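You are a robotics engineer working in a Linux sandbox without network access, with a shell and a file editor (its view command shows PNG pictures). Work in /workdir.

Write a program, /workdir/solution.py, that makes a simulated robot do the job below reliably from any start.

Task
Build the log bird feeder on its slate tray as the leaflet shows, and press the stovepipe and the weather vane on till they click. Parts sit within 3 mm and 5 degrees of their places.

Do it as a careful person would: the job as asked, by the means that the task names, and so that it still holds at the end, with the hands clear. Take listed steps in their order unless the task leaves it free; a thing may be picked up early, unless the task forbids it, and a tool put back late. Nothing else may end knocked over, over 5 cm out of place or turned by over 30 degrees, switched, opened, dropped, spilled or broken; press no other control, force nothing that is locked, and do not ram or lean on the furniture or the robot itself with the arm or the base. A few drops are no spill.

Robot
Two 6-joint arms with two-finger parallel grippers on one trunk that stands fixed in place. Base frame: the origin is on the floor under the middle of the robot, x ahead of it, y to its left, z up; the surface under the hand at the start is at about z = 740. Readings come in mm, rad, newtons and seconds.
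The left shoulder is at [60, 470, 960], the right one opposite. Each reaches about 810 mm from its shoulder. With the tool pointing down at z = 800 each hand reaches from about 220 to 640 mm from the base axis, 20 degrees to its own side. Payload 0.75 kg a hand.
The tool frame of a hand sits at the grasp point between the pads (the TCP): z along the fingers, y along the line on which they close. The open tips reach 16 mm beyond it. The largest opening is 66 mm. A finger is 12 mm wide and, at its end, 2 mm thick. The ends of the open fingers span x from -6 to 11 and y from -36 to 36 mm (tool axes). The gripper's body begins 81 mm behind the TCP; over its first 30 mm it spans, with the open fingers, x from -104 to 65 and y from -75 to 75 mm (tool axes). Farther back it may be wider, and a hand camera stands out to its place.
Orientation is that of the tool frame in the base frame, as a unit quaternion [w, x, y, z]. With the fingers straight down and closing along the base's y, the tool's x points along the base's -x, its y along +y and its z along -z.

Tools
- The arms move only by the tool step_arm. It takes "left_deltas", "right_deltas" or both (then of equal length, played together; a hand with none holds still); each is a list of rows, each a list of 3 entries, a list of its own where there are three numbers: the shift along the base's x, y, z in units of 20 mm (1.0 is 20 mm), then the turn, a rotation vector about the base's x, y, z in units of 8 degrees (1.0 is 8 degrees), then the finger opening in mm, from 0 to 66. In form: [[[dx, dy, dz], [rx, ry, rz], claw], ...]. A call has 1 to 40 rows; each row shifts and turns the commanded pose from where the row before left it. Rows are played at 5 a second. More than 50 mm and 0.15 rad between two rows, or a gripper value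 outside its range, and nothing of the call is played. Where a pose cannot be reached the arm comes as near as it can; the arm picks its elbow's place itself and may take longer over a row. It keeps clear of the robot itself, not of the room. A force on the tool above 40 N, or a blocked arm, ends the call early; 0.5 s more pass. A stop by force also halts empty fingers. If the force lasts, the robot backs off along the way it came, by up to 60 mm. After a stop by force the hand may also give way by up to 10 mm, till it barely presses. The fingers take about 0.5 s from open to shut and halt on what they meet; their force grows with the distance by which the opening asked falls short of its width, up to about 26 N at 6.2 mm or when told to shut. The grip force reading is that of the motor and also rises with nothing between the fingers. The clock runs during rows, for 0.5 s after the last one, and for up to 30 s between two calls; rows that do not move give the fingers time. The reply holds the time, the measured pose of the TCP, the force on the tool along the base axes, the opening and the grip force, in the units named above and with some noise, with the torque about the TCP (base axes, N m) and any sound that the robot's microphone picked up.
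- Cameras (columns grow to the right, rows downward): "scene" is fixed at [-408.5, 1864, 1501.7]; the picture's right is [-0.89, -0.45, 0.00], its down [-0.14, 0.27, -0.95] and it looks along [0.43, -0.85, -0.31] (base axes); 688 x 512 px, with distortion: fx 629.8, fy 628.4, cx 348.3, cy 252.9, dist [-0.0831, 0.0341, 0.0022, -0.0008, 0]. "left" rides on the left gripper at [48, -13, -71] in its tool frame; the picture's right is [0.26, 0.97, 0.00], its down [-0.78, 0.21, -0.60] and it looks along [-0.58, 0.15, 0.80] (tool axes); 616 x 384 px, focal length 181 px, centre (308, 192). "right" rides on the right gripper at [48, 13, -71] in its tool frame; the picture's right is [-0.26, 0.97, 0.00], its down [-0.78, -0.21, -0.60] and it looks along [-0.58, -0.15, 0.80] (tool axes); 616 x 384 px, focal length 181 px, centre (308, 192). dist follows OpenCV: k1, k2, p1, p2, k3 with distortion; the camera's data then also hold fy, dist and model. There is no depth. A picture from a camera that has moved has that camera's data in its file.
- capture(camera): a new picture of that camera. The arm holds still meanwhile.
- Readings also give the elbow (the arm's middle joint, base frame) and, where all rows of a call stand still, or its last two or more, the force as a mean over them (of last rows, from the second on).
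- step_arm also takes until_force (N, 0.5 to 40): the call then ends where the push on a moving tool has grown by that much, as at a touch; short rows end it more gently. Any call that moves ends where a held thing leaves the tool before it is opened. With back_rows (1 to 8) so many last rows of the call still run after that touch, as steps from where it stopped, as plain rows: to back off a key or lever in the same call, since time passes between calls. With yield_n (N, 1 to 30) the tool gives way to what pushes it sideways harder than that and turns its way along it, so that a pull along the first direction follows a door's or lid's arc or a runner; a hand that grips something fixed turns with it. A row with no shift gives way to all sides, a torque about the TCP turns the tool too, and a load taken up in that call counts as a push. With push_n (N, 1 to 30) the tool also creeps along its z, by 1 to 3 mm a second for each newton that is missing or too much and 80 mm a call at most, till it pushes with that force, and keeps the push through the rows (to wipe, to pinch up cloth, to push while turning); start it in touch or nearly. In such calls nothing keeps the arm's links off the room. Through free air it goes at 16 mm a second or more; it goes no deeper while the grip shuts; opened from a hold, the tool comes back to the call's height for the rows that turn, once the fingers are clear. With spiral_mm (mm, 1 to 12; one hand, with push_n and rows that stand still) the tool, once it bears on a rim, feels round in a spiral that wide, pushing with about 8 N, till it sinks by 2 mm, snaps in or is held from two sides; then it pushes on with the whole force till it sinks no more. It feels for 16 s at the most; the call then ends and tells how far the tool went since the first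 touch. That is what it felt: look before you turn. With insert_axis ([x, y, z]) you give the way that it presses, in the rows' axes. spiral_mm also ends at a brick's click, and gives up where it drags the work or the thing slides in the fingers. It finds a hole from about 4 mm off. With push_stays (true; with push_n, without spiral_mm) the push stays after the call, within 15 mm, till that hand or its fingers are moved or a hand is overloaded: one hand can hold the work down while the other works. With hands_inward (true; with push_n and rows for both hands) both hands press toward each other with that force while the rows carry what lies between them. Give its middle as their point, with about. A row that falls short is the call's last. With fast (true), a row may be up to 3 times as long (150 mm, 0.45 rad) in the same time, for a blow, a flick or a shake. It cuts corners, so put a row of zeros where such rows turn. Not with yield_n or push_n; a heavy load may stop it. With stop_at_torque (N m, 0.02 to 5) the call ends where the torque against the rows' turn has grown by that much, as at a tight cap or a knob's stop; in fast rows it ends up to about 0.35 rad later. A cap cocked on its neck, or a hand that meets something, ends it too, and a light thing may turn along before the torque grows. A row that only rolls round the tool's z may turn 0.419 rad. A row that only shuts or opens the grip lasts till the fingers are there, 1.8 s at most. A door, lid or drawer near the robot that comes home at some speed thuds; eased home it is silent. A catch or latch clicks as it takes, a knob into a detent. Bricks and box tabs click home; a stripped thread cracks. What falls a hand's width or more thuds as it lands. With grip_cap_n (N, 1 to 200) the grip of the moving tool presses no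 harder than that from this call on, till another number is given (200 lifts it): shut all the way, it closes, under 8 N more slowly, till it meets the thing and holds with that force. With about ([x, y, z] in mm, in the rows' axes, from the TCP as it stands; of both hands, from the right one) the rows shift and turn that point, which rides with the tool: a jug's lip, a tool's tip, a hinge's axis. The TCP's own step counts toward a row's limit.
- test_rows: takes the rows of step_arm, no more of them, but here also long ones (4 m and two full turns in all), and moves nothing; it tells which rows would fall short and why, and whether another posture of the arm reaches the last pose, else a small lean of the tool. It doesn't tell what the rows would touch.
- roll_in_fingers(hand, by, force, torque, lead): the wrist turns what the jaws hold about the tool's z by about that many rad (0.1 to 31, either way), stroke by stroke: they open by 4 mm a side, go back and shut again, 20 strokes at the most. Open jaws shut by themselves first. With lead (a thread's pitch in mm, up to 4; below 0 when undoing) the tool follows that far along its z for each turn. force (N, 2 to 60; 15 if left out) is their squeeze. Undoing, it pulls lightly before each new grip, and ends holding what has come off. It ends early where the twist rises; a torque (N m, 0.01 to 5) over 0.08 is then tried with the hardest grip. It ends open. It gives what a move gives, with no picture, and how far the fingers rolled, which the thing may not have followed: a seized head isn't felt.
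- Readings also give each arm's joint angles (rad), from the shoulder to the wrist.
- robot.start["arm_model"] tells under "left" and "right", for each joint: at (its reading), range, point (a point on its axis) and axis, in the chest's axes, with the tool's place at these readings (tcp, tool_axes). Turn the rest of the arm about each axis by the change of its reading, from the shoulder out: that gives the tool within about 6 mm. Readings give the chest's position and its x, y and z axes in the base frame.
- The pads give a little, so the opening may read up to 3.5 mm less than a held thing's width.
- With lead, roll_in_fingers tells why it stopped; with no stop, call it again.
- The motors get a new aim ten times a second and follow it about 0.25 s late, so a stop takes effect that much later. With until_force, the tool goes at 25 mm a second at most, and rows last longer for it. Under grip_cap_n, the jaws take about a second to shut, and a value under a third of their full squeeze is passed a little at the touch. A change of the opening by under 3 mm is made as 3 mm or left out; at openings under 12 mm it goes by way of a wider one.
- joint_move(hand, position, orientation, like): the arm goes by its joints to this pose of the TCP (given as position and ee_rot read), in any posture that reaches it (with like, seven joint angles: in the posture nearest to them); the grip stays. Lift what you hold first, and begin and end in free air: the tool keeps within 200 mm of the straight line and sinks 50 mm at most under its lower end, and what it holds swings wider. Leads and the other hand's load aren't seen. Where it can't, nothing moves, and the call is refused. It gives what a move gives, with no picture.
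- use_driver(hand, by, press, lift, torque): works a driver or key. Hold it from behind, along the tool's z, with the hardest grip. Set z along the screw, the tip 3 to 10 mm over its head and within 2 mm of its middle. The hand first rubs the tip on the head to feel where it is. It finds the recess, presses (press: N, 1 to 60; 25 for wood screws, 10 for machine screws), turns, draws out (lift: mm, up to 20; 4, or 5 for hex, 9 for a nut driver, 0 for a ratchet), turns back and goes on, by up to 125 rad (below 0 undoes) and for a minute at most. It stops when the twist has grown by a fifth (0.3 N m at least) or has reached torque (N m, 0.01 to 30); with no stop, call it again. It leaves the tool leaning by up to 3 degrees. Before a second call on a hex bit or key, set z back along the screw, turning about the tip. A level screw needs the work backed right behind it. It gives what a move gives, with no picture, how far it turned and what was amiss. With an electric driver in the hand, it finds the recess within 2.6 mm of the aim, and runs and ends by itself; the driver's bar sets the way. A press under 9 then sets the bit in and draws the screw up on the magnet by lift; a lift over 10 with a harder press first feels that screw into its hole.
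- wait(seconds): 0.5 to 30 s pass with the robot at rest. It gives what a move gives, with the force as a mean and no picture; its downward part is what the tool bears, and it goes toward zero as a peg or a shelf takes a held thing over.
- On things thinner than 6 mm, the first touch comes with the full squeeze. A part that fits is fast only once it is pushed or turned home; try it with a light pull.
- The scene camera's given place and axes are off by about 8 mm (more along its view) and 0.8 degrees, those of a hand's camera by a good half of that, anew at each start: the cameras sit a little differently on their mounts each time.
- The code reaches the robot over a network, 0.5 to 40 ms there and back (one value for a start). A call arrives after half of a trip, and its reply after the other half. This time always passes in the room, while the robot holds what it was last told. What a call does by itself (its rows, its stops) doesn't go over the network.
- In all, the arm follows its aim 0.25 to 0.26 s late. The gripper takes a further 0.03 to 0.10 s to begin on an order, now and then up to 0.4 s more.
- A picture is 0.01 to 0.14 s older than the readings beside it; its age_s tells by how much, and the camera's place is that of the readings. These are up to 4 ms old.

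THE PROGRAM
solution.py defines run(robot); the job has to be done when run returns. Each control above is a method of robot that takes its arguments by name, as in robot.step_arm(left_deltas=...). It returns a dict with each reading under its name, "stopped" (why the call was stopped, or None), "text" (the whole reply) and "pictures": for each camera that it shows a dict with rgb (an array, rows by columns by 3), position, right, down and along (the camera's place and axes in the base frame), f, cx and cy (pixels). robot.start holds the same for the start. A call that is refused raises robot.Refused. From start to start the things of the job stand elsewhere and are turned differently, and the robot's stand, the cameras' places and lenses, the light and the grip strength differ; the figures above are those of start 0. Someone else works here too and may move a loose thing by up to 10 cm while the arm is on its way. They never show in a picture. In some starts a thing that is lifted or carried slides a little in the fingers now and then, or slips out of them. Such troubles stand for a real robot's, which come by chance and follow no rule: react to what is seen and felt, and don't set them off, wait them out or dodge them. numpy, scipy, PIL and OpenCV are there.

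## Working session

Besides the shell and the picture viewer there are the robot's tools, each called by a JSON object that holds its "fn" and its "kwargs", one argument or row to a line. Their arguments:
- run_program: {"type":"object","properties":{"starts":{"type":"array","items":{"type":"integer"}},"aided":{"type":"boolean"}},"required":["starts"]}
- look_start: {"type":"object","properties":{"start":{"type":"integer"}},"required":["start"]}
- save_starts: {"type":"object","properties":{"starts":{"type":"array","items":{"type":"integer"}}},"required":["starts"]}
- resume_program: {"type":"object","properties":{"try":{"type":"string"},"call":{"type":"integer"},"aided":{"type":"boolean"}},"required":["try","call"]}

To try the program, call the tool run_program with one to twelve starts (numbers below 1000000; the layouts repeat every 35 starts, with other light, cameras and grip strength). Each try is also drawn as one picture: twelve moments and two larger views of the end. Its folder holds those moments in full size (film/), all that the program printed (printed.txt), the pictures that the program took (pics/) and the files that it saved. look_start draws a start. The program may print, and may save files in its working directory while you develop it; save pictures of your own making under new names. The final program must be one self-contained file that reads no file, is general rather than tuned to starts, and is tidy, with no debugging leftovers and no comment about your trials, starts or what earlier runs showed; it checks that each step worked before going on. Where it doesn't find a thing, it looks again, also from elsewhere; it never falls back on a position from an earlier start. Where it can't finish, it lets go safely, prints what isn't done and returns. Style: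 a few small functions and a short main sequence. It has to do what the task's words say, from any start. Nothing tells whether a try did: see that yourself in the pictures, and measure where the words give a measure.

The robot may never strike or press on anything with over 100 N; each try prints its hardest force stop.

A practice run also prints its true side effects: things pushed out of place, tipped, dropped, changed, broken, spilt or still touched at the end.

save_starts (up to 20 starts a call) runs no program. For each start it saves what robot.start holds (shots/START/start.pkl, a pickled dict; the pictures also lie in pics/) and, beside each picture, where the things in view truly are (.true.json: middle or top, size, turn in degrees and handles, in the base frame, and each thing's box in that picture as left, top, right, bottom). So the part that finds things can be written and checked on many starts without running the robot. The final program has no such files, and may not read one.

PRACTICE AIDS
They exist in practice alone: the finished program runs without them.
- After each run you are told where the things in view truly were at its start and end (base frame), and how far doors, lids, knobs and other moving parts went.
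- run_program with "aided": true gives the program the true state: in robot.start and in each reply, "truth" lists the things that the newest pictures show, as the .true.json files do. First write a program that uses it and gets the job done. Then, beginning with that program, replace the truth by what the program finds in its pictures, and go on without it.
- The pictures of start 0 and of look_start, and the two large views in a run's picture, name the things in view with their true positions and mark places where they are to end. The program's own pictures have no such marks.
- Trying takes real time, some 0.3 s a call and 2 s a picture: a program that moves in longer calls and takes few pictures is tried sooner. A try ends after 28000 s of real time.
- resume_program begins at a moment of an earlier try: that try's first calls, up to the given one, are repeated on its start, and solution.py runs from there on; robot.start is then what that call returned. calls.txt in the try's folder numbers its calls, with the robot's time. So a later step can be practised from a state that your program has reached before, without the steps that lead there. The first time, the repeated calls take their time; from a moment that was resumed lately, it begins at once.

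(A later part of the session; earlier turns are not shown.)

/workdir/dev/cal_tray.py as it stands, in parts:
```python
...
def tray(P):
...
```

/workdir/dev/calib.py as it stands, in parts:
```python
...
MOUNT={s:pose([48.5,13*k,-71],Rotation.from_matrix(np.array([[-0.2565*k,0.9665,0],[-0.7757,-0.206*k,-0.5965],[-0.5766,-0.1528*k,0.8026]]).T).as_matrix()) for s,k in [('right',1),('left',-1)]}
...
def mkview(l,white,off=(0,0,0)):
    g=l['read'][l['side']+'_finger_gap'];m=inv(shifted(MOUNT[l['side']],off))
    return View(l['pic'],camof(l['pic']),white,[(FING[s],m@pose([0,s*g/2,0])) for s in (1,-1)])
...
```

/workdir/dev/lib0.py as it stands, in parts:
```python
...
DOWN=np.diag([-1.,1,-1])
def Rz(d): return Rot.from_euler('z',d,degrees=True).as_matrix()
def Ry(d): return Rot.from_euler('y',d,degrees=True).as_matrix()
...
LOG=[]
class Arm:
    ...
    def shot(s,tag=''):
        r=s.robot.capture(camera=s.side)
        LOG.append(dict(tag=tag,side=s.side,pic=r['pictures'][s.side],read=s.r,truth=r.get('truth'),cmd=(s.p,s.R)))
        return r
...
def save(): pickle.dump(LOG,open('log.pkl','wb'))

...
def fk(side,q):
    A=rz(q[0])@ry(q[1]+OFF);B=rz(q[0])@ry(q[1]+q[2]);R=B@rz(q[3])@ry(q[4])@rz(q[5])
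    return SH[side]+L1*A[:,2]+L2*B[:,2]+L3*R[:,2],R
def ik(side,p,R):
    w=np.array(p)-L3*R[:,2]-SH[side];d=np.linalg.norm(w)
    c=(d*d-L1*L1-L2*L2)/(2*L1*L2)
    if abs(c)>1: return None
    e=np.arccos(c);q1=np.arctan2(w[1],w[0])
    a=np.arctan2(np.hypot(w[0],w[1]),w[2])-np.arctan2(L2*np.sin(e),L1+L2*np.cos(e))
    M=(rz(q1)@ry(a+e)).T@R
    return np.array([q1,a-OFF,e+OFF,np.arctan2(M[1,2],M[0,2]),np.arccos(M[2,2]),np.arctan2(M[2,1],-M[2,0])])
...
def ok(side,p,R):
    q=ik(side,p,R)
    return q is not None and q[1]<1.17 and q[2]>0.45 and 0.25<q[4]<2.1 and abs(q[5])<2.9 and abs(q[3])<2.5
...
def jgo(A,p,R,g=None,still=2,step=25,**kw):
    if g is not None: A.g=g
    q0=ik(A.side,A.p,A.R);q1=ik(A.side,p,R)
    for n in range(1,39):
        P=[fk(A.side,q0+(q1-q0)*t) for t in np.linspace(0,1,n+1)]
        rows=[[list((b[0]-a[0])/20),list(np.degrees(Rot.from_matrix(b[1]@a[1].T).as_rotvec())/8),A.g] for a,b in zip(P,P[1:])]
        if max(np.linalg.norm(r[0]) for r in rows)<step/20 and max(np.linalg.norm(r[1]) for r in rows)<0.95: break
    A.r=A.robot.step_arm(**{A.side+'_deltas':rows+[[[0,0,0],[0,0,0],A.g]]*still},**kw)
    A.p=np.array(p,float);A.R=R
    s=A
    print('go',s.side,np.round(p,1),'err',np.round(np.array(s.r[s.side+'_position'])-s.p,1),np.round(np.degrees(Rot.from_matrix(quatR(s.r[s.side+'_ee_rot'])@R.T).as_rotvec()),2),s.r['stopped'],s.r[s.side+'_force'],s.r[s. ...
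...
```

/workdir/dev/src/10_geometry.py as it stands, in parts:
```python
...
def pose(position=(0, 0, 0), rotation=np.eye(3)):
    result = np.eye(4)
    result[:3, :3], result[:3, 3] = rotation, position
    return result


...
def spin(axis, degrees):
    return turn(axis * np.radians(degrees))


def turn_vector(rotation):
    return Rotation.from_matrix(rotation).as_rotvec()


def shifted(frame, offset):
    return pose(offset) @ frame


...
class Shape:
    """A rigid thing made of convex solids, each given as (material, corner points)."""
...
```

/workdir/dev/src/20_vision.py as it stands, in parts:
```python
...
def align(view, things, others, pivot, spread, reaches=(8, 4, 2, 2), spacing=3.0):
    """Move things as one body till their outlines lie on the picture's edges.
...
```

View /tmp/a.png

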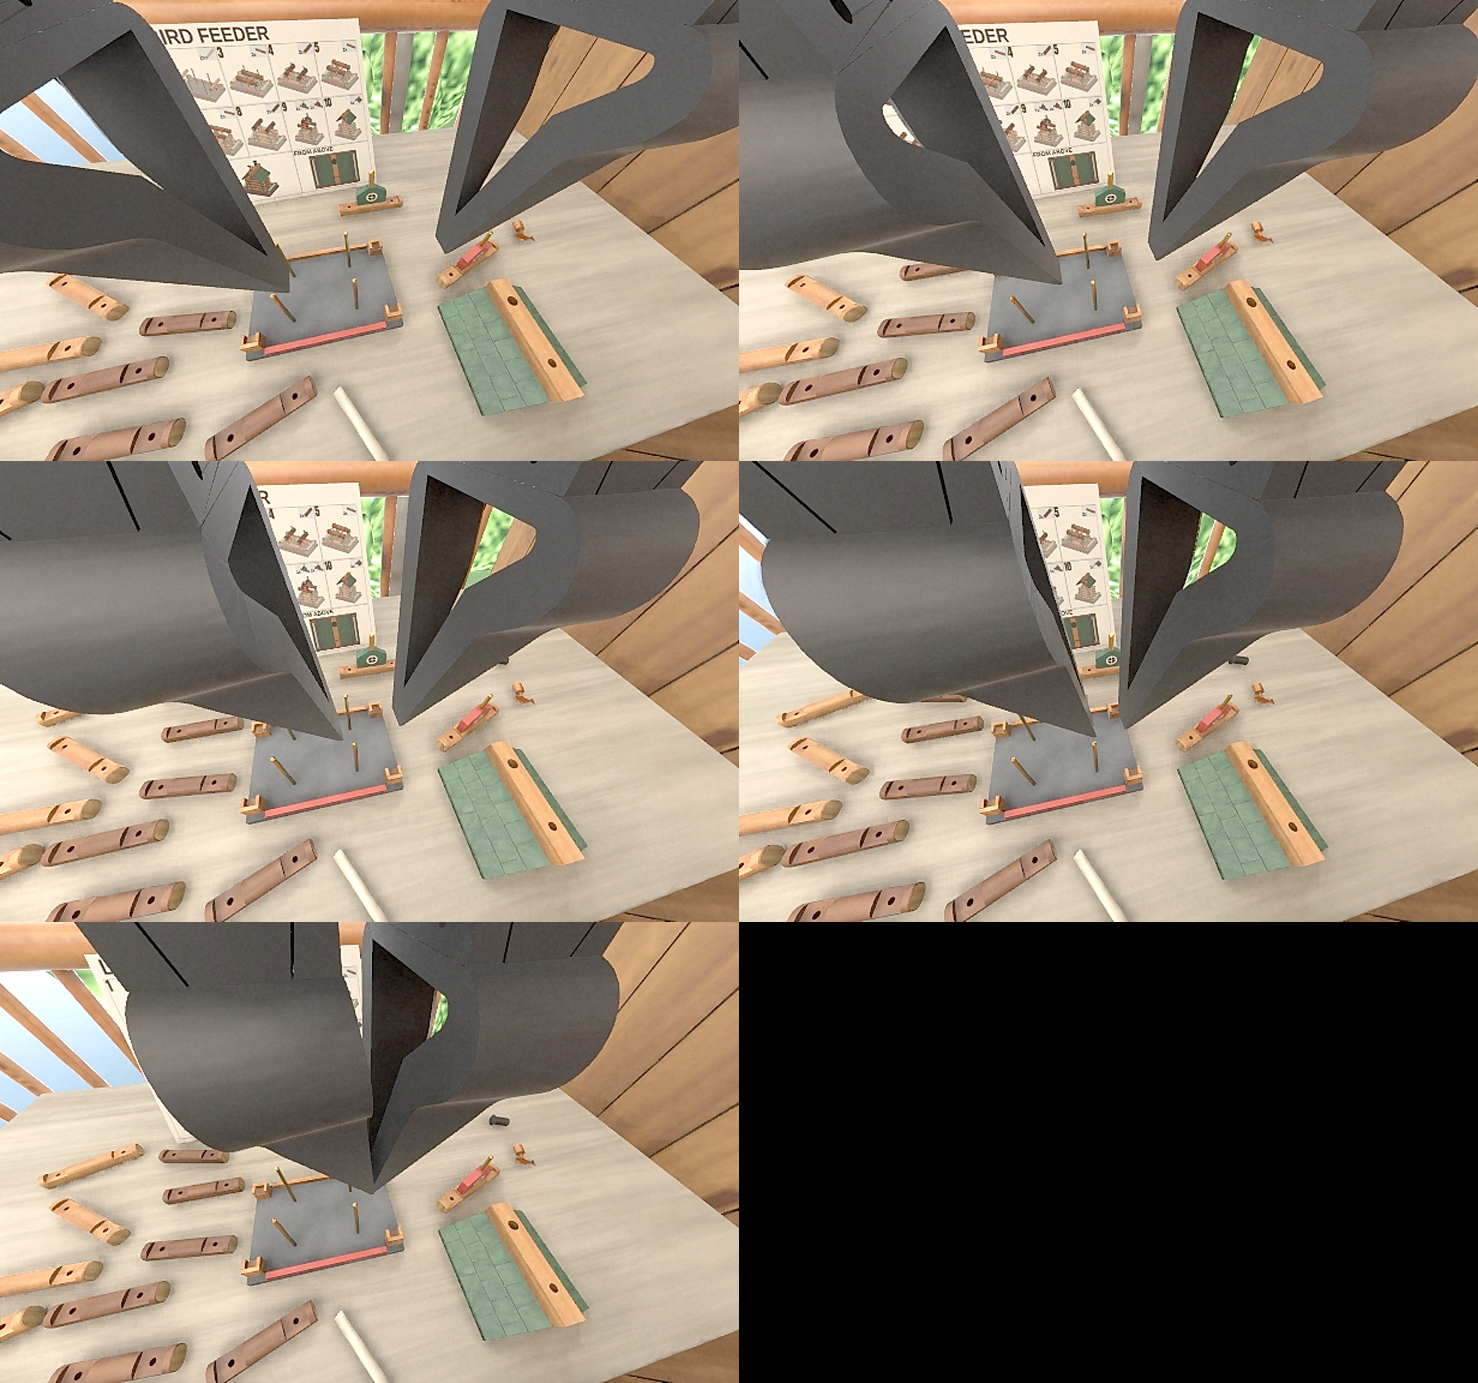

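```bash
cd /workdir/dev; cat > tvr.py <<'EOF'
from cal_tray import *
import lib0
P,_=pickle.load(open('/tmp/tray.pkl','rb'));print({k:round(float(v),2) for k,v in P.items()})
L=pickle.load(open('/workdir/runs/009_start190/log.pkl','rb'))
sh=Shape(tray(P));T0=pose([456,-162,751],spin(Z,-2));F=T0.copy()
M=shifted(MOUNT['right'],(-5.7,-1.8,5));rows=[]
for i in range(5,len(L)):
    v=mkview(L[i],white,(-5.7,-1.8,5))
    m,f=align(v,[(sh,F)],[],F,np.array([10,10,10,3,3,3.]),(20,12,8,4,2,2) if i==5 else (6,3,2,2));F=m@F
    cam=T0@inv(F)@v.camera;tool=cam@inv(M);rd=v.camera@inv(MOUNT['right'])
    qt=lib0.ik('right',tool[:3,3],tool[:3,:3]);qr=lib0.ik('right',rd[:3,3],rd[:3,:3])
    if i==5:q0=qr;qt0=qt;t0=tool;r0=rd
    u=L[i].get('u',q0)
    print(i,round(f,2),'u',np.round((u-q0)*1000)[[0,1]],'qr',np.round((qr-q0)*1000).astype(int),'true-read',np.round((qt-qr-qt0+q0)*1000).astype(int),'dp',(tool[:3,3]-t0[:3,3])-(rd[:3,3]-r0[:3,3]),'dr',np.degrees(turn_vector(tool[:3,:3]@t0[:3,:3].T)-turn_vector(rd[:3,:3]@r0[:3,:3].T)))
print(q0,qt0-q0)
EOF
python tvr.py
```

```text
[122.74 109.03  90.11]
{'t': 11.21, 'hx': 71.96, 'hy': 105.34, 'r0': 72.03, 'r1': 64.13, 'ry': 79.8, 'rz': 8.22, 'b0': 65.88, 'b1': 71.38, 'by': 79.47, 'bz': 8.63, 'pr': 2.46, 'ph': 91.57, 'pt': 93.24, 'ptr': 1.0, 'cy': 92.99, 'cw': 10.86, 'c0': 48.16, 'c1': 63.79, 'cz0': 15.55, 'cz1': 24.49, 'ce': 6.05, 'cs': 4.01}
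5 0.86 u [0. 0.] qr [0 0 0 0 0 0] true-read [0 0 0 0 0 0] dp [0. 0. 0.] dr [0. 0. 0.]
6 0.85 u [ 22. -49.] qr [ 16 -22  23  20  11  17] true-read [ 1  0 -1  0 -1  2] dp [ 0.12  0.56 -0.14] dr [ 0.08 -0.08 -0.04]
7 0.94 u [ 42. -69.] qr [ 37 -42  42  38  30  41] true-read [ 3 -1  1  0 -3  1] dp [-0.13  0.98 -0.55] dr [ 0.2  -0.13  0.01]
8 0.95 u [ 47. -74.] qr [ 40 -48  50  40  32  42] true-read [ 4  0 -3 -2  1  4] dp [-0.15  1.34 -0.06] dr [ 0.11 -0.07 -0.02]
9 0.97 u [ 52. -79.] qr [ 44 -55  56  50  41  49] true-read [ 3  0 -1 -1 -2  2] dp [ 0.05  1.18 -0.54] dr [ 0.19 -0.14 -0.02]
10 0.96 u [ 54. -81.] qr [ 45 -56  58  50  42  48] true-read [ 4  0 -3 -1  0  3] dp [ 0.09  1.39 -0.45] dr [ 0.17 -0.1  -0.04]
11 0.97 u [ 56. -83.] qr [ 48 -56  57  51  50  51] true-read [ 5  0 -3 -2  2  5] dp [-0.22  1.53 -0.25] dr [ 0.12 -0.07 -0.03]
12 0.95 u [ 52. -79.] qr [ 46 -57  56  52  53  50] true-read [ 4  0 -2 -2  1  4] dp [-0.22  1.34 -0.44] dr [ 0.14 -0.08 -0.04]
13 0.96 u [ 42. -69.] qr [ 39 -57  52  42  41  45] true-read [ 4 -1 -2 -2  1  4] dp [-0.22  1.08 -0.27] dr [ 0.08 -0.09 -0.04]
14 0.94 u [ 32. -59.] qr [ 28 -57  39  33  34  37] true-read [ 3  0 -1 -2  1  3] dp [-0.19  0.81 -0.34] dr [ 0.06 -0.04 -0.04]
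15 0.91 u [ 22. -49.] qr [ 18 -57  34  28  22  19] true-read [ 2  0 -2 -2  1  3] dp [ 0.09  0.57 -0.42] dr [-0.02 -0.06 -0.04]
16 0.86 u [ 12. -39.] qr [  7 -47  21  15  13  10] true-read [ 1 -1  0 -2  1  2] dp [-0.32  0.13 -0.12] dr [-0.06 -0.04 -0.02]
17 0.86 u [  2. -29.] qr [ -4 -37  10   9   2   0] true-read [-1 -1  2  1 -1 -1] dp [-0.22 -0.39 -0.3 ] dr [ 0.01 -0.04 -0.  ]
18 0.88 u [ -8. -19.] qr [-12 -28   3  -6 -10 -12] true-read [-1 -1  1 -1  1  1] dp [-0.15 -0.71  0.01] dr [-0.12 -0.01 -0.07]
19 0.91 u [-18.  -9.] qr [-23 -13 -16 -13 -12 -20] true-read [-1 -2  2 -2  1  1] dp [-0.29 -1.02  0.19] dr [-0.17  0.01 -0.05]
20 0.91 u [-20.  -7.] qr [-26 -13 -17 -13 -13 -25] true-read [-2 -2  3 -1  1  1] dp [-0.37 -1.12  0.16] dr [-0.16  0.02 -0.08]
21 0.92 u [-22.  -5.] qr [-27 -13 -17 -21 -19 -25] true-read [-1 -1  2 -3  1  3] dp [-0.39 -0.85  0.05] dr [-0.22  0.03 -0.08]
22 0.95 u [-28.   1.] qr [-31  -8 -18 -27 -27 -30] true-read [-2 -1  1 -1  1  1] dp [-0.18 -1.16  0.43] dr [-0.18  0.03 -0.08]
23 0.91 u [-18.  -9.] qr [-26  -7 -18 -19 -17 -28] true-read [-2 -1  2 -2  0  1] dp [-0.25 -1.05  0.08] dr [-0.18  0.   -0.08]
24 0.86 u [ -8. -19.] qr [-17  -8  -8  -6 -14 -17] true-read [-1 -1  2 -1  0  1] dp [-0.24 -0.72 -0.09] dr [-0.13  0.01 -0.07]
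25 0.85 u [  2. -29.] qr [-6 -8  1 -3 -7 -8] true-read [ 0  0  1 -1  0  1] dp [-0.17 -0.26 -0.06] dr [-0.07 -0.   -0.02]
26 0.83 u [ 12. -39.] qr [ 4 -9 10 13  5  5] true-read [ 0  0  0  1 -1 -2] dp [ 0.11 -0.04 -0.18] dr [ 0.07 -0.02  0.01]
27 0.84 u [ 22. -49.] qr [ 14 -20  20  15  12  21] true-read [ 1  0 -1  0  0  1] dp [-0.01  0.52 -0.12] dr [ 0.07 -0.   -0.02]
28 0.89 u [ 32. -59.] qr [ 20 -30  30  30  28  23] true-read [ 2  0 -1  0  0  1] dp [ 0.    0.61 -0.32] dr [ 0.1  -0.06 -0.  ]
29 0.91 u [0. 0.] qr [ 20 -31  30  30  28  23] true-read [ 2  0 -1  0  0  1] dp [ 0.03  0.63 -0.27] dr [ 0.08 -0.03 -0.01]
30 0.91 u [0. 0.] qr [ 21 -33  31  30  29  23] true-read [ 2  0 -1  0  0  1] dp [-0.09  0.61 -0.31] dr [ 0.08 -0.03 -0.02]
31 0.92 u [0. 0.] qr [ 21 -38  33  30  30  23] true-read [ 3  0 -1 -1  1  2] dp [-0.17  0.91 -0.17] dr [ 0.07 -0.06 -0.02]
[ 0.59  0.48  1.55  0.14  0.96 -0.53] [-0.01 -0.04  0.08 -0.   -0.08 -0.02]
```

```bash
cd /workdir; python - <<'EOF'
import json,glob,numpy as np
for s in range(35):
    T={}
    for f in glob.glob(f'shots/{s}/pics/*.true.json'):
        d=json.load(open(f))
        for t in (d if isinstance(d,list) else d.get('things',[])):
            T[(t['name'],tuple(t.get('middle',t.get('top'))))]=t
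    if s==0: print(list(T.values())[0])
    print(s,len(T),[ (k[0][:5],k[1][:2],t.get('turn')) for k,t in T.items() if 'gable' in k[0] or 'roof' in k[0]])
EOF
cat dev/maps.py | head -40
```

```text
import pickle,numpy as np,cv2,json
ims=[]
for s in range(35):
    st=pickle.load(open(f'shots/{s}/start.pkl','rb'))
    X,Y=np.meshgrid(np.arange(850,150,-2.5),np.arange(650,-650,-2.5),indexing='ij')
    P=np.stack([X,Y,X*0+748],-1)
    out=np.zeros(X.shape+(3,),np.uint8);best=np.full(X.shape,1e9)
    for c in ['left','right']:
        p=st['pictures'][c];d=P-p['position'];z=d@p['along']
        u=(d@p['right']/z*p['f']+p['cx']).astype(np.float32);v=(d@p['down']/z*p['f']+p['cy']).astype(np.float32)
        im=cv2.remap(p['rgb'],u,v,cv2.INTER_LINEAR)
        g=p['rgb'].astype(int);dark=((g.max(2)<55)&(g.max(2)-g.min(2)<18)).astype(np.uint8)
        dark=cv2.dilate(cv2.morphologyEx(dark,cv2.MORPH_OPEN,np.ones((7,7))),np.ones((5,5)))
        dk=cv2.remap(dark,u,v,cv2.INTER_NEAREST,borderValue=1)
        cost=np.linalg.norm(d,axis=-1)+dk*1e4+(z<0)*1e5
        m=cost<best;out[m]=im[m];best[m]=cost[m]
    out=np.ascontiguousarray(out[:,:,::-1])
    for sy in (470,-470): cv2.circle(out,(int((650-sy)/2.5),int((850-60)/2.5)),int(590/2.5),(255,255,0),1)
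    cv2.putText(out,str(s),(5,20),0,.7,(0,255,255),2)
    ims.append(out)
ims.append(ims[0]*0)
for k in range(2):
    cv2.imwrite(f'/tmp/m{k}.png',np.vstack([np.hstack(ims[k*18+i*3:k*18+i*3+3]) for i in range(6)]))Traceback (most recent call last):
  File "<stdin>", line 7, in <module>
TypeError: 'NoneType' object is not iterable
```

```bash
cd /workdir; head -c 900 shots/0/pics/000_scene.true.json; ls shots/0/pics; python dev/maps.py
```

```text
{"time_s": 0.0, "things": [{"name": "birch perch", "centre": [348.0, -11.0, 746.0], "size": [116.0, 12.0, 12.0], "yaw": -175.0, "tilt": 0, "foot_top_z": [740.0, 752.0], "box": [377, 278, 409, 286]}, {"name": "birch perch", "centre": [645.0, -123.0, 746.0], "size": [116.0, 12.0, 12.0], "yaw": -91.0, "tilt": 0, "foot_top_z": [740.0, 752.0], "box": [322, 255, 340, 266]}, {"name": "long log", "centre": [316.0, 353.0, 752.0], "size": [134.0, 24.0, 24.0], "yaw": -72.0, "tilt": 0, "foot_top_z": [740.0, 764.0], "box": [348, 308, 363, 334]}, {"name": "long log", "centre": [388.0, 350.0, 752.0], "size": [134.0, 24.0, 24.0], "yaw": -94.0, "tilt": 0, "foot_top_z": [740.0, 764.0], "box": [319, 305, 349, 328]}, {"name": "short log", "centre": [340.0, 234.0, 752.0], "size": [114.0, 24.0, 24.0], "yaw": 178.0, "tilt": 0, "foot_top_z": [740.0, 764.0], "box": [347, 298, 383, 312]}, {"name": "short log", "c000_left.json
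000_left.png
000_left.true.json
000_right.json
000_right.png
000_right.true.json
000_scene.json
000_scene.png
000_scene.true.json
```

View /tmp/m0.png

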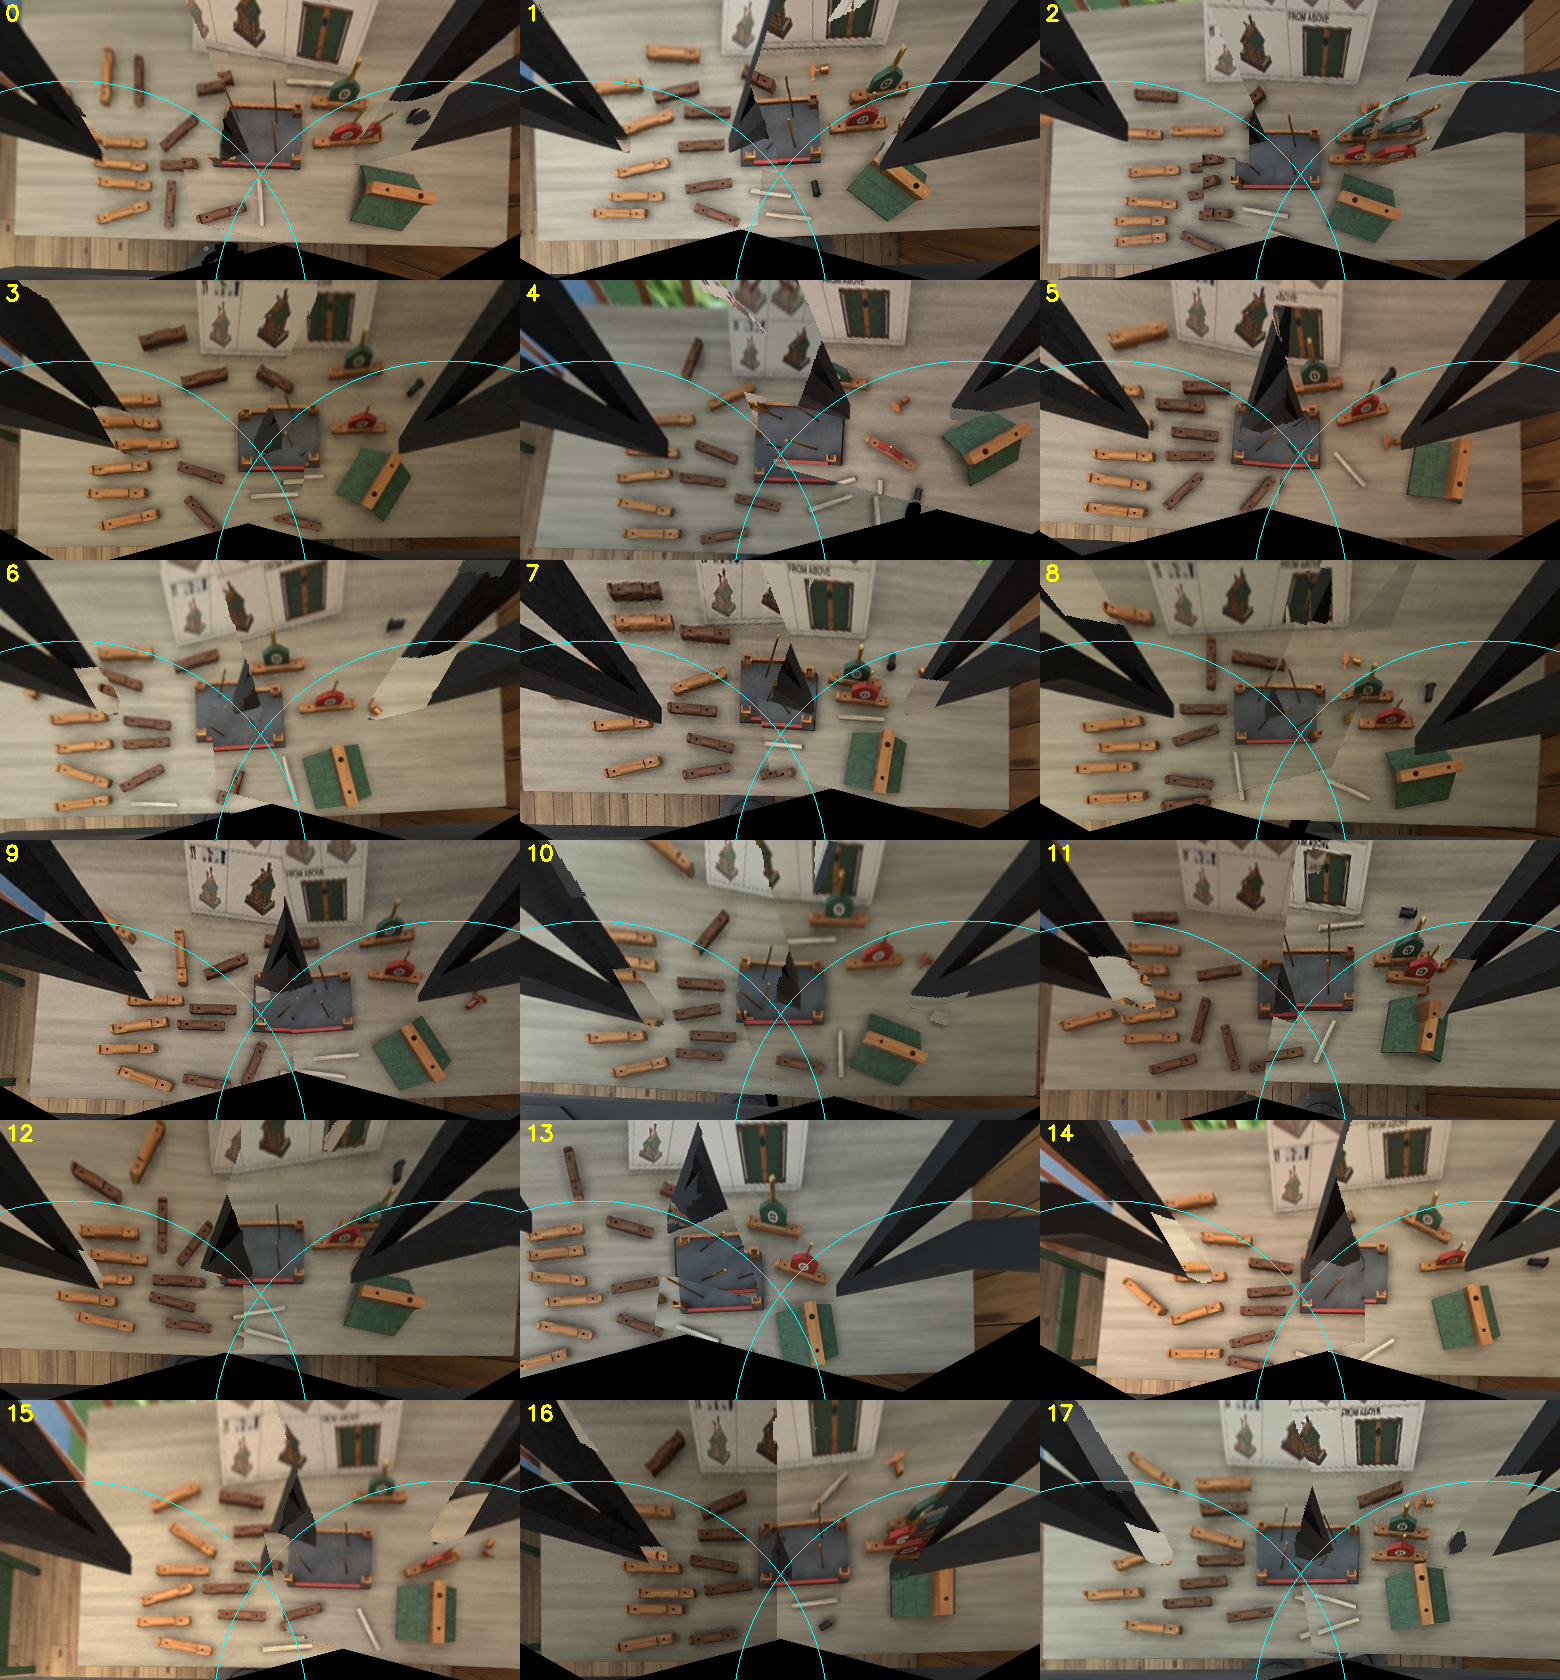

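```bash
cd /workdir; cat > solution.py <<'EOF'
import sys; sys.path.insert(0,'/workdir/dev')
from lib0 import *
def run(robot):
    rng=np.random.default_rng(1)
    A={s:Arm(robot,s) for s in ('left','right')}
    for s,k in (('left',1),('right',-1)): jgo(A[s],[330,330*k,1080],DOWN,66)
    for s,k in (('left',1),('right',-1)):
        a=A[s];n=0
        while n<30:
            p=rng.uniform([280,-100,900],[560,330,1060])*[1,k,1]
            lean=rng.uniform(0,50);az=rng.uniform(-180,180)
            R=Rz(az)@Ry(-lean)@Rz(-az)@Rz(rng.uniform(-180,180))@DOWN
            if not ok(s,p,R): continue
            q=ik(s,p,R)
            if abs(q[3])>1.6 or q[4]<0.35: continue
            cam=p+R@np.array([48,-13*k,-71]);C=R@np.array([[0.2565*k,0.9665,0],[-0.7757,0.206*k,-0.5965],[-0.5766,0.1528*k,0.8026]]).T
            d=C.T@(np.array([480,20,770])-cam)
            if d[2]<80: continue
            u,v=308+181*d[:2]/d[2]
            v-=116
            if not(170<u<440 and 50<v<110): continue
            q0=ik(s,a.p,a.R)
            if min(fk(s,q0+(q-q0)*t)[0][2] for t in np.linspace(0,1,20))<890: continue
            if max(fk(s,q0+(q-q0)*t)[0][0] for t in np.linspace(0,1,20))>575: continue
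            n+=1
            jgo(a,p,R,66,still=3);a.shot('p');LOG[-1]['u']=q;LOG[-1]['u0']=q0
        jgo(a,[a.p[0],a.p[1],1000],a.R) if ok(s,[a.p[0],a.p[1],1000],a.R) else None
        jgo(a,[330,330*k,1080],DOWN,66)
    save()
EOF
```

```text
(no output)
```

{"fn": "run_program", "kwargs": {
  "starts": [0,37,52],
  "aided": true
}}

```text
start 0: the program crashed; ended at 43 s after 21 calls; force stops 0; side effects: none; picture: runs/010_start0/film.png
truly, at the start (base frame, mm): birch perch middle [348.0, -11.0, 746.0], turned -175.0 degrees; birch perch middle [645.0, -123.0, 746.0], turned -91.0 degrees; long log middle [316.0, 353.0, 752.0], turned -72.0 degrees; long log middle [388.0, 350.0, 752.0], turned -94.0 degrees; short log middle [340.0, 234.0, 752.0], turned 178.0 degrees; short log middle [319.0, 80.0, 752.0], turned 108.0 degrees; long log middle [437.0, 363.0, 752.0], turned -95.0 degrees; long log middle [491.0, 365.0, 752.0], turned -92.0 degrees; short log middle [436.0, 204.0, 752.0], turned -90.0 degrees; short log middle [518.0, 217.0, 752.0], turned -47.0 degrees; long log middle [562.0, 489.0, 752.0], turned -159.0 degrees; long log middle [657.0, 404.0, 752.0], turned -3.0 degrees; short log middle [647.0, 322.0, 752.0], turned -179.0 degrees; short log middle [634.0, 120.0, 752.0], turned 101.0 degrees; red gable middle [504.0, -202.0, 789.0], turned -83.0 degrees; green gable middle [593.0, -194.0, 789.0], turned -91.0 degrees
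truly, at the end (base frame, mm): birch perch middle [348.0, -11.0, 746.0], turned -175.0 degrees; birch perch middle [645.0, -123.0, 746.0], turned -91.0 degrees; long log middle [316.0, 353.0, 752.0], turned -72.0 degrees; long log middle [388.0, 350.0, 752.0], turned -94.0 degrees; short log middle [340.0, 234.0, 752.0], turned 178.0 degrees; short log middle [319.0, 80.0, 752.0], turned 108.0 degrees; long log middle [437.0, 363.0, 752.0], turned -95.0 degrees; long log middle [491.0, 365.0, 752.0], turned -92.0 degrees; short log middle [436.0, 204.0, 752.0], turned -90.0 degrees; short log middle [518.0, 217.0, 752.0], turned -47.0 degrees; long log middle [562.0, 489.0, 752.0], turned -159.0 degrees; long log middle [657.0, 404.0, 752.0], turned -3.0 degrees; short log middle [647.0, 322.0, 752.0], turned -179.0 degrees; short log middle [634.0, 120.0, 752.0], turned 101.0 degrees; red gable middle [504.0, -202.0, 789.0], turned -83.0 degrees; green gable middle [593.0, -194.0, 789.0], turned -91.0 degrees
go left [ 330  330 1080] err [ 2.3 -1.  -1. ] [0.23 0.8  0.11] None [8.5, -6.6, 6.0] 66.1 []
go right [ 330 -330 1080] err [2.7 2.8 0.7] [0.34 0.46 0.  ] None [9.1, 5.6, 3.5] 66.1 []
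go left [423.3 308.7 923.1] err [-0.5  0.7  8.3] [-1.03 -0.47 -0.45] None [1.6, -0.4, 4.3] 66.1 []
go left [357.6 136.6 989.2] err [-3.2  4.3 -1.3] [0.18 0.03 0.4 ] None [-4.7, 7.8, -3.2] 66.1 []
go left [328.8 108.6 960.2] err [-1.5  4.4  1.3] [1.14 1.64 0.67] None [-4.5, 9.1, -1.4] 66.1 []
go left [470.8  89.2 966.6] err [-4.2  2.9 -2.3] [0.12 0.27 0.14] None [-10.3, 8.5, -1.3] 66.1 []
go left [ 483.1  108.1 1026. ] err [-1.1  2.5 -0.7] [-0.48  1.03  0.06] None [-15.0, 15.3, -8.3] 66.1 []
go left [ 480.3  111.1 1007.9] err [  0.9   0.5 -19.8] [0.56 2.23 0.02] None [15.6, -8.2, 0.6] 66.1 []
go left [ 528.   182.1 1046.6] err [  1.3   1.  -14.3] [-0.01  2.28 -0.52] None [-5.1, 3.2, -5.3] 66.1 []
go left [287.3 -39.8 947.4] err [1.5 2.5 3.3] [-0.57  1.05 -0.02] None [1.5, -4.1, 4.8] 66.1 []
go left [ 434.9   67.5 1005.2] err [-2.2  1.  -1.3] [1.73 1.33 0.02] None [-5.8, 5.6, -1.2] 66.1 []
Traceback (most recent call last):
  File "solution.py", line 26, in run
    jgo(a,p,R,66,still=3);a.shot('p');LOG[-1]['u']=q;LOG[-1]['u0']=q0
    ~~~^^^^^^^^^^^^^^^^^^
  File "/workdir/dev/lib0.py", line 78, in jgo
    A.r=A.robot.step_arm(**{A.side+'_deltas':rows+[[[0,0,0],[0,0,0],A.g]]*still},**kw)
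        ~~~~~~~~~~~~~~~~^^^^^^^^^^^^^^^^^^^^^^^^^^^^^^^^^^^^^^^^^^^^^^^^^^^^^^^^^^^^^^
Refused: the rows must be a list of 1 to 40 entries

start 37: the program crashed; ended at 43 s after 21 calls; force stops 0; side effects: none; picture: runs/010_start37/film.png
truly, at the start (base frame, mm): birch perch middle [258.0, 23.0, 746.0], turned -111.0 degrees; birch perch middle [324.0, 80.0, 746.0], turned 81.0 degrees; long log middle [267.0, 429.0, 752.0], turned -84.0 degrees; long log middle [315.0, 432.0, 752.0], turned -89.0 degrees; short log middle [258.0, 273.0, 752.0], turned -113.0 degrees; short log middle [324.0, 225.0, 752.0], turned -94.0 degrees; long log middle [361.0, 404.0, 752.0], turned -95.0 degrees; long log middle [441.0, 399.0, 752.0], turned -88.0 degrees; short log middle [391.0, 254.0, 752.0], turned -74.0 degrees; short log middle [591.0, 130.0, 752.0], turned -47.0 degrees; long log middle [543.0, 446.0, 752.0], turned 84.0 degrees; long log middle [542.0, 288.0, 752.0], turned -93.0 degrees; short log middle [453.0, 248.0, 752.0], turned -83.0 degrees; short log middle [642.0, 396.0, 752.0], turned 82.0 degrees; red gable middle [459.0, -147.0, 789.0], turned -91.0 degrees; green gable middle [516.0, -164.0, 789.0], turned -88.0 degrees
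truly, at the end (base frame, mm): birch perch middle [258.0, 23.0, 746.0], turned -111.0 degrees; birch perch middle [324.0, 80.0, 746.0], turned 81.0 degrees; long log middle [267.0, 429.0, 752.0], turned -84.0 degrees; long log middle [315.0, 432.0, 752.0], turned -89.0 degrees; short log middle [258.0, 273.0, 752.0], turned -113.0 degrees; short log middle [324.0, 225.0, 752.0], turned -94.0 degrees; long log middle [361.0, 404.0, 752.0], turned -95.0 degrees; long log middle [441.0, 399.0, 752.0], turned -88.0 degrees; short log middle [391.0, 254.0, 752.0], turned -74.0 degrees; short log middle [591.0, 130.0, 752.0], turned -47.0 degrees; long log middle [543.0, 446.0, 752.0], turned 84.0 degrees; long log middle [542.0, 288.0, 752.0], turned -93.0 degrees; short log middle [453.0, 248.0, 752.0], turned -83.0 degrees; short log middle [642.0, 396.0, 752.0], turned 82.0 degrees; red gable middle [459.0, -147.0, 789.0], turned -91.0 degrees; green gable middle [516.0, -164.0, 789.0], turned -88.0 degrees
go left [ 330  330 1080] err [ 3.8 -2.6 -2.3] [0.23 0.57 0.23] None [8.8, -4.9, 4.1] 66.0 []
go right [ 330 -330 1080] err [2.5 0.5 2.7] [0.11 1.15 0.  ] None [8.9, 6.4, 5.9] 66.0 []
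go left [423.3 308.7 923.1] err [-0.9 -0.6  6.3] [-0.73 -0.09 -0.25] None [1.6, -0.7, 4.2] 66.0 []
go left [357.6 136.6 989.2] err [-2.   2.9  0.4] [ 0.3  -0.33  0.23] None [-4.7, 4.9, 0.4] 66.0 []
go left [328.8 108.6 960.2] err [-0.8  3.3  1.2] [0.74 1.22 0.57] None [-1.8, 4.4, 1.5] 66.0 []
go left [470.8  89.2 966.6] err [-3.   1.4 -1.6] [0.13 0.16 0.17] None [-9.5, 7.7, -1.9] 66.0 []
go left [ 483.1  108.1 1026. ] err [-0.3  1.5 -1.6] [-0.48  1.03  0.06] None [-13.2, 14.3, -7.1] 66.0 []
go left [ 480.3  111.1 1007.9] err [  0.9  -0.4 -19.6] [0.87 2.37 0.26] None [14.5, -7.7, -0.1] 66.0 []
go left [ 528.   182.1 1046.6] err [  0.8  -0.1 -13.4] [ 0.24  2.05 -0.36] None [-4.7, 1.7, -5.7] 66.0 []
go left [287.3 -39.8 947.4] err [0.4 1.5 1.3] [-0.22  0.67 -0.37] None [-0.2, 3.2, 1.3] 66.0 []
go left [ 434.9   67.5 1005.2] err [-2.  -0.2 -4.4] [ 1.39  1.45 -0.01] None [-8.9, 10.6, -5.1] 66.0 []
Traceback (most recent call last):
  File "solution.py", line 26, in run
    jgo(a,p,R,66,still=3);a.shot('p');LOG[-1]['u']=q;LOG[-1]['u0']=q0
    ~~~^^^^^^^^^^^^^^^^^^
  File "/workdir/dev/lib0.py", line 78, in jgo
    A.r=A.robot.step_arm(**{A.side+'_deltas':rows+[[[0,0,0],[0,0,0],A.g]]*still},**kw)
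        ~~~~~~~~~~~~~~~~^^^^^^^^^^^^^^^^^^^^^^^^^^^^^^^^^^^^^^^^^^^^^^^^^^^^^^^^^^^^^^
Refused: the rows must be a list of 1 to 40 entries

start 52: the program crashed; ended at 42 s after 21 calls; force stops 0; side effects: none; picture: runs/010_start52/film.png
truly, at the start (base frame, mm): birch perch middle [272.0, -56.0, 746.0], turned -71.0 degrees; birch perch middle [339.0, -47.0, 746.0], turned -105.0 degrees; long log middle [451.0, 389.0, 752.0], turned 110.0 degrees; long log middle [662.0, 358.0, 752.0], turned 55.0 degrees; short log middle [309.0, 122.0, 752.0], turned -83.0 degrees; short log middle [339.0, 274.0, 752.0], turned -87.0 degrees; long log middle [278.0, 359.0, 752.0], turned -96.0 degrees; long log middle [497.0, 202.0, 752.0], turned 75.0 degrees; short log middle [388.0, 235.0, 752.0], turned -85.0 degrees; short log middle [441.0, 192.0, 752.0], turned -90.0 degrees; long log middle [361.0, 455.0, 752.0], turned 93.0 degrees; long log middle [630.0, 185.0, 752.0], turned -89.0 degrees; short log middle [603.0, -156.0, 752.0], turned 108.0 degrees; short log middle [569.0, 185.0, 752.0], turned -87.0 degrees; red gable middle [449.0, -207.0, 789.0], turned -93.0 degrees; green gable middle [509.0, -210.0, 789.0], turned -97.0 degrees
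truly, at the end (base frame, mm): birch perch middle [272.0, -56.0, 746.0], turned -71.0 degrees; birch perch middle [339.0, -47.0, 746.0], turned -105.0 degrees; long log middle [451.0, 389.0, 752.0], turned 110.0 degrees; long log middle [662.0, 358.0, 752.0], turned 55.0 degrees; short log middle [309.0, 122.0, 752.0], turned -83.0 degrees; short log middle [339.0, 274.0, 752.0], turned -87.0 degrees; long log middle [278.0, 359.0, 752.0], turned -96.0 degrees; long log middle [497.0, 202.0, 752.0], turned 75.0 degrees; short log middle [388.0, 235.0, 752.0], turned -85.0 degrees; short log middle [441.0, 192.0, 752.0], turned -90.0 degrees; long log middle [361.0, 455.0, 752.0], turned 93.0 degrees; long log middle [630.0, 185.0, 752.0], turned -89.0 degrees; short log middle [603.0, -156.0, 752.0], turned 108.0 degrees; short log middle [569.0, 185.0, 752.0], turned -87.0 degrees; red gable middle [449.0, -207.0, 789.0], turned -93.0 degrees; green gable middle [509.0, -210.0, 789.0], turned -97.0 degrees
go left [ 330  330 1080] err [ 3.6 -1.1 -1.2] [-0.23  0.46  0.  ] None [9.0, -4.7, 2.3] 66.0 []
go right [ 330 -330 1080] err [ 4.3  2.8 -1.6] [0.   0.46 0.23] None [7.7, 6.2, 2.8] 66.0 []
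go left [423.3 308.7 923.1] err [-0.8  1.   9.2] [-0.75 -0.03 -0.52] None [0.7, 0.3, 4.3] 66.0 []
go left [357.6 136.6 989.2] err [-2.8  3.4  0.5] [ 0.02 -0.53  0.08] None [-4.0, 5.4, -1.7] 66.0 []
go left [328.8 108.6 960.2] err [-1.6  2.5  3.3] [0.93 1.5  0.61] None [-3.7, 7.0, -0.8] 66.0 []
go left [470.8  89.2 966.6] err [-3.1  1.5  1.2] [ 0.16 -0.05 -0.12] None [-8.8, 6.4, -0.7] 66.0 []
go left [ 483.1  108.1 1026. ] err [-0.9  2.   1. ] [-0.83  0.8   0.1 ] None [-12.6, 12.2, -6.0] 66.0 []
go left [ 480.3  111.1 1007.9] err [  0.7  -0.1 -18.3] [0.31 2.28 0.25] None [6.9, -4.8, -2.3] 66.0 []
go left [ 528.   182.1 1046.6] err [  1.   -0.3 -12.7] [ 0.12  2.11 -0.23] None [5.0, -3.4, 0.1] 66.0 []
go left [287.3 -39.8 947.4] err [0.9 3.4 3.5] [-0.31  1.32 -0.35] None [-1.2, 3.2, 2.1] 66.0 []
go left [ 434.9   67.5 1005.2] err [-1.6 -0.2  1.1] [1.71 1.33 0.25] None [-11.3, 13.8, -4.5] 66.0 []
Traceback (most recent call last):
  File "solution.py", line 26, in run
    jgo(a,p,R,66,still=3);a.shot('p');LOG[-1]['u']=q;LOG[-1]['u0']=q0
    ~~~^^^^^^^^^^^^^^^^^^
  File "/workdir/dev/lib0.py", line 78, in jgo
    A.r=A.robot.step_arm(**{A.side+'_deltas':rows+[[[0,0,0],[0,0,0],A.g]]*still},**kw)
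        ~~~~~~~~~~~~~~~~^^^^^^^^^^^^^^^^^^^^^^^^^^^^^^^^^^^^^^^^^^^^^^^^^^^^^^^^^^^^^^
Refused: the rows must be a list of 1 to 40 entries
```

```bash
cd /workdir; python - <<'EOF'
s=open('dev/lib0.py').read()
s=s.replace("for n in range(1,39):","for n in range(1,100):")
s=s.replace("    A.r=A.robot.step_arm(**{A.side+'_deltas':rows+[[[0,0,0],[0,0,0],A.g]]*still},**kw)\n","    rows=rows+[[[0,0,0],[0,0,0],A.g]]*still\n    for i in range(0,len(rows),40): A.r=A.robot.step_arm(**{A.side+'_deltas':rows[i:i+40]},**kw)\n")
s=s.replace("LOG=[]\n","LOG=[]\nimport builtins\n_f=None\ndef print(*a):\n    with open('dbg.txt','a') as f: builtins.print(*a,file=f)\n")
open('dev/lib0.py','w').write(s)
EOF
```

```text
(no output)
```

{"fn": "run_program", "kwargs": {
  "starts": [0,37,52],
  "aided": true
}}

```text
start 0: the program ran to its end; ended at 321 s after 131 calls; force stops 0; side effects: none; picture: runs/011_start0/film.png
truly, at the start (base frame, mm): birch perch middle [348.0, -11.0, 746.0], turned -175.0 degrees; birch perch middle [645.0, -123.0, 746.0], turned -91.0 degrees; long log middle [316.0, 353.0, 752.0], turned -72.0 degrees; long log middle [388.0, 350.0, 752.0], turned -94.0 degrees; short log middle [340.0, 234.0, 752.0], turned 178.0 degrees; short log middle [319.0, 80.0, 752.0], turned 108.0 degrees; long log middle [437.0, 363.0, 752.0], turned -95.0 degrees; long log middle [491.0, 365.0, 752.0], turned -92.0 degrees; short log middle [436.0, 204.0, 752.0], turned -90.0 degrees; short log middle [518.0, 217.0, 752.0], turned -47.0 degrees; long log middle [562.0, 489.0, 752.0], turned -159.0 degrees; long log middle [657.0, 404.0, 752.0], turned -3.0 degrees; short log middle [647.0, 322.0, 752.0], turned -179.0 degrees; short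 log middle [634.0, 120.0, 752.0], turned 101.0 degrees; red gable middle [504.0, -202.0, 789.0], turned -83.0 degrees; green gable middle [593.0, -194.0, 789.0], turned -91.0 degrees
truly, at the end (base frame, mm): birch perch middle [348.0, -11.0, 746.0], turned -175.0 degrees; birch perch middle [645.0, -123.0, 746.0], turned -91.0 degrees; long log middle [316.0, 353.0, 752.0], turned -72.0 degrees; long log middle [388.0, 350.0, 752.0], turned -94.0 degrees; short log middle [340.0, 234.0, 752.0], turned 178.0 degrees; short log middle [319.0, 80.0, 752.0], turned 108.0 degrees; long log middle [437.0, 363.0, 752.0], turned -95.0 degrees; long log middle [491.0, 365.0, 752.0], turned -92.0 degrees; short log middle [436.0, 204.0, 752.0], turned -90.0 degrees; short log middle [518.0, 217.0, 752.0], turned -47.0 degrees; long log middle [562.0, 489.0, 752.0], turned -159.0 degrees; long log middle [657.0, 404.0, 752.0], turned -3.0 degrees; short log middle [647.0, 322.0, 752.0], turned -179.0 degrees; short log middle [634.0, 120.0, 752.0], turned 101.0 degrees; red gable middle [504.0, -202.0, 789.0], turned -83.0 degrees; green gable middle [593.0, -194.0, 789.0], turned -91.0 degrees

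start 37: the program ran to its end; ended at 319 s after 131 calls; force stops 0; side effects: none; picture: runs/011_start37/film.png
truly, at the start (base frame, mm): birch perch middle [258.0, 23.0, 746.0], turned -111.0 degrees; birch perch middle [324.0, 80.0, 746.0], turned 81.0 degrees; long log middle [267.0, 429.0, 752.0], turned -84.0 degrees; long log middle [315.0, 432.0, 752.0], turned -89.0 degrees; short log middle [258.0, 273.0, 752.0], turned -113.0 degrees; short log middle [324.0, 225.0, 752.0], turned -94.0 degrees; long log middle [361.0, 404.0, 752.0], turned -95.0 degrees; long log middle [441.0, 399.0, 752.0], turned -88.0 degrees; short log middle [391.0, 254.0, 752.0], turned -74.0 degrees; short log middle [591.0, 130.0, 752.0], turned -47.0 degrees; long log middle [543.0, 446.0, 752.0], turned 84.0 degrees; long log middle [542.0, 288.0, 752.0], turned -93.0 degrees; short log middle [453.0, 248.0, 752.0], turned -83.0 degrees; short log middle [642.0, 396.0, 752.0], turned 82.0 degrees; red gable middle [459.0, -147.0, 789.0], turned -91.0 degrees; green gable middle [516.0, -164.0, 789.0], turned -88.0 degrees
truly, at the end (base frame, mm): birch perch middle [258.0, 23.0, 746.0], turned -111.0 degrees; birch perch middle [324.0, 80.0, 746.0], turned 81.0 degrees; long log middle [267.0, 429.0, 752.0], turned -84.0 degrees; long log middle [315.0, 432.0, 752.0], turned -89.0 degrees; short log middle [258.0, 273.0, 752.0], turned -113.0 degrees; short log middle [324.0, 225.0, 752.0], turned -94.0 degrees; long log middle [361.0, 404.0, 752.0], turned -95.0 degrees; long log middle [441.0, 399.0, 752.0], turned -88.0 degrees; short log middle [391.0, 254.0, 752.0], turned -74.0 degrees; short log middle [591.0, 130.0, 752.0],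 turned -47.0 degrees; long log middle [543.0, 446.0, 752.0], turned 84.0 degrees; long log middle [542.0, 288.0, 752.0], turned -93.0 degrees; short log middle [453.0, 248.0, 752.0], turned -83.0 degrees; short log middle [642.0, 396.0, 752.0], turned 82.0 degrees; red gable middle [459.0, -147.0, 789.0], turned -91.0 degrees; green gable middle [516.0, -164.0, 789.0], turned -88.0 degrees

start 52: the program ran to its end; ended at 319 s after 131 calls; force stops 0; side effects: none; picture: runs/011_start52/film.png
truly, at the start (base frame, mm): birch perch middle [272.0, -56.0, 746.0], turned -71.0 degrees; birch perch middle [339.0, -47.0, 746.0], turned -105.0 degrees; long log middle [451.0, 389.0, 752.0], turned 110.0 degrees; long log middle [662.0, 358.0, 752.0], turned 55.0 degrees; short log middle [309.0, 122.0, 752.0], turned -83.0 degrees; short log middle [339.0, 274.0, 752.0], turned -87.0 degrees; long log middle [278.0, 359.0, 752.0], turned -96.0 degrees; long log middle [497.0, 202.0, 752.0], turned 75.0 degrees; short log middle [388.0, 235.0, 752.0], turned -85.0 degrees; short log middle [441.0, 192.0, 752.0], turned -90.0 degrees; long log middle [361.0, 455.0, 752.0], turned 93.0 degrees; long log middle [630.0, 185.0, 752.0], turned -89.0 degrees; short log middle [603.0, -156.0, 752.0], turned 108.0 degrees; short log middle [569.0, 185.0, 752.0], turned -87.0 degrees; red gable middle [449.0, -207.0, 789.0], turned -93.0 degrees; green gable middle [509.0, -210.0, 789.0], turned -97.0 degrees
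truly, at the end (base frame, mm): birch perch middle [272.0, -56.0, 746.0], turned -71.0 degrees; birch perch middle [339.0, -47.0, 746.0], turned -105.0 degrees; long log middle [451.0, 389.0, 752.0], turned 110.0 degrees; long log middle [662.0, 358.0, 752.0], turned 55.0 degrees; short log middle [309.0, 122.0, 752.0], turned -83.0 degrees; short log middle [339.0, 274.0, 752.0], turned -87.0 degrees; long log middle [278.0, 359.0, 752.0], turned -96.0 degrees; long log middle [497.0, 202.0, 752.0], turned 75.0 degrees; short log middle [388.0, 235.0, 752.0], turned -85.0 degrees; short log middle [441.0, 192.0, 752.0], turned -90.0 degrees; long log middle [361.0, 455.0, 752.0], turned 93.0 degrees; long log middle [630.0, 185.0, 752.0], turned -89.0 degrees; short log middle [603.0, -156.0, 752.0], turned 108.0 degrees; short log middle [569.0, 185.0, 752.0], turned -87.0 degrees; red gable middle [449.0, -207.0, 789.0], turned -93.0 degrees; green gable middle [509.0, -210.0, 789.0], turned -97.0 degrees
```

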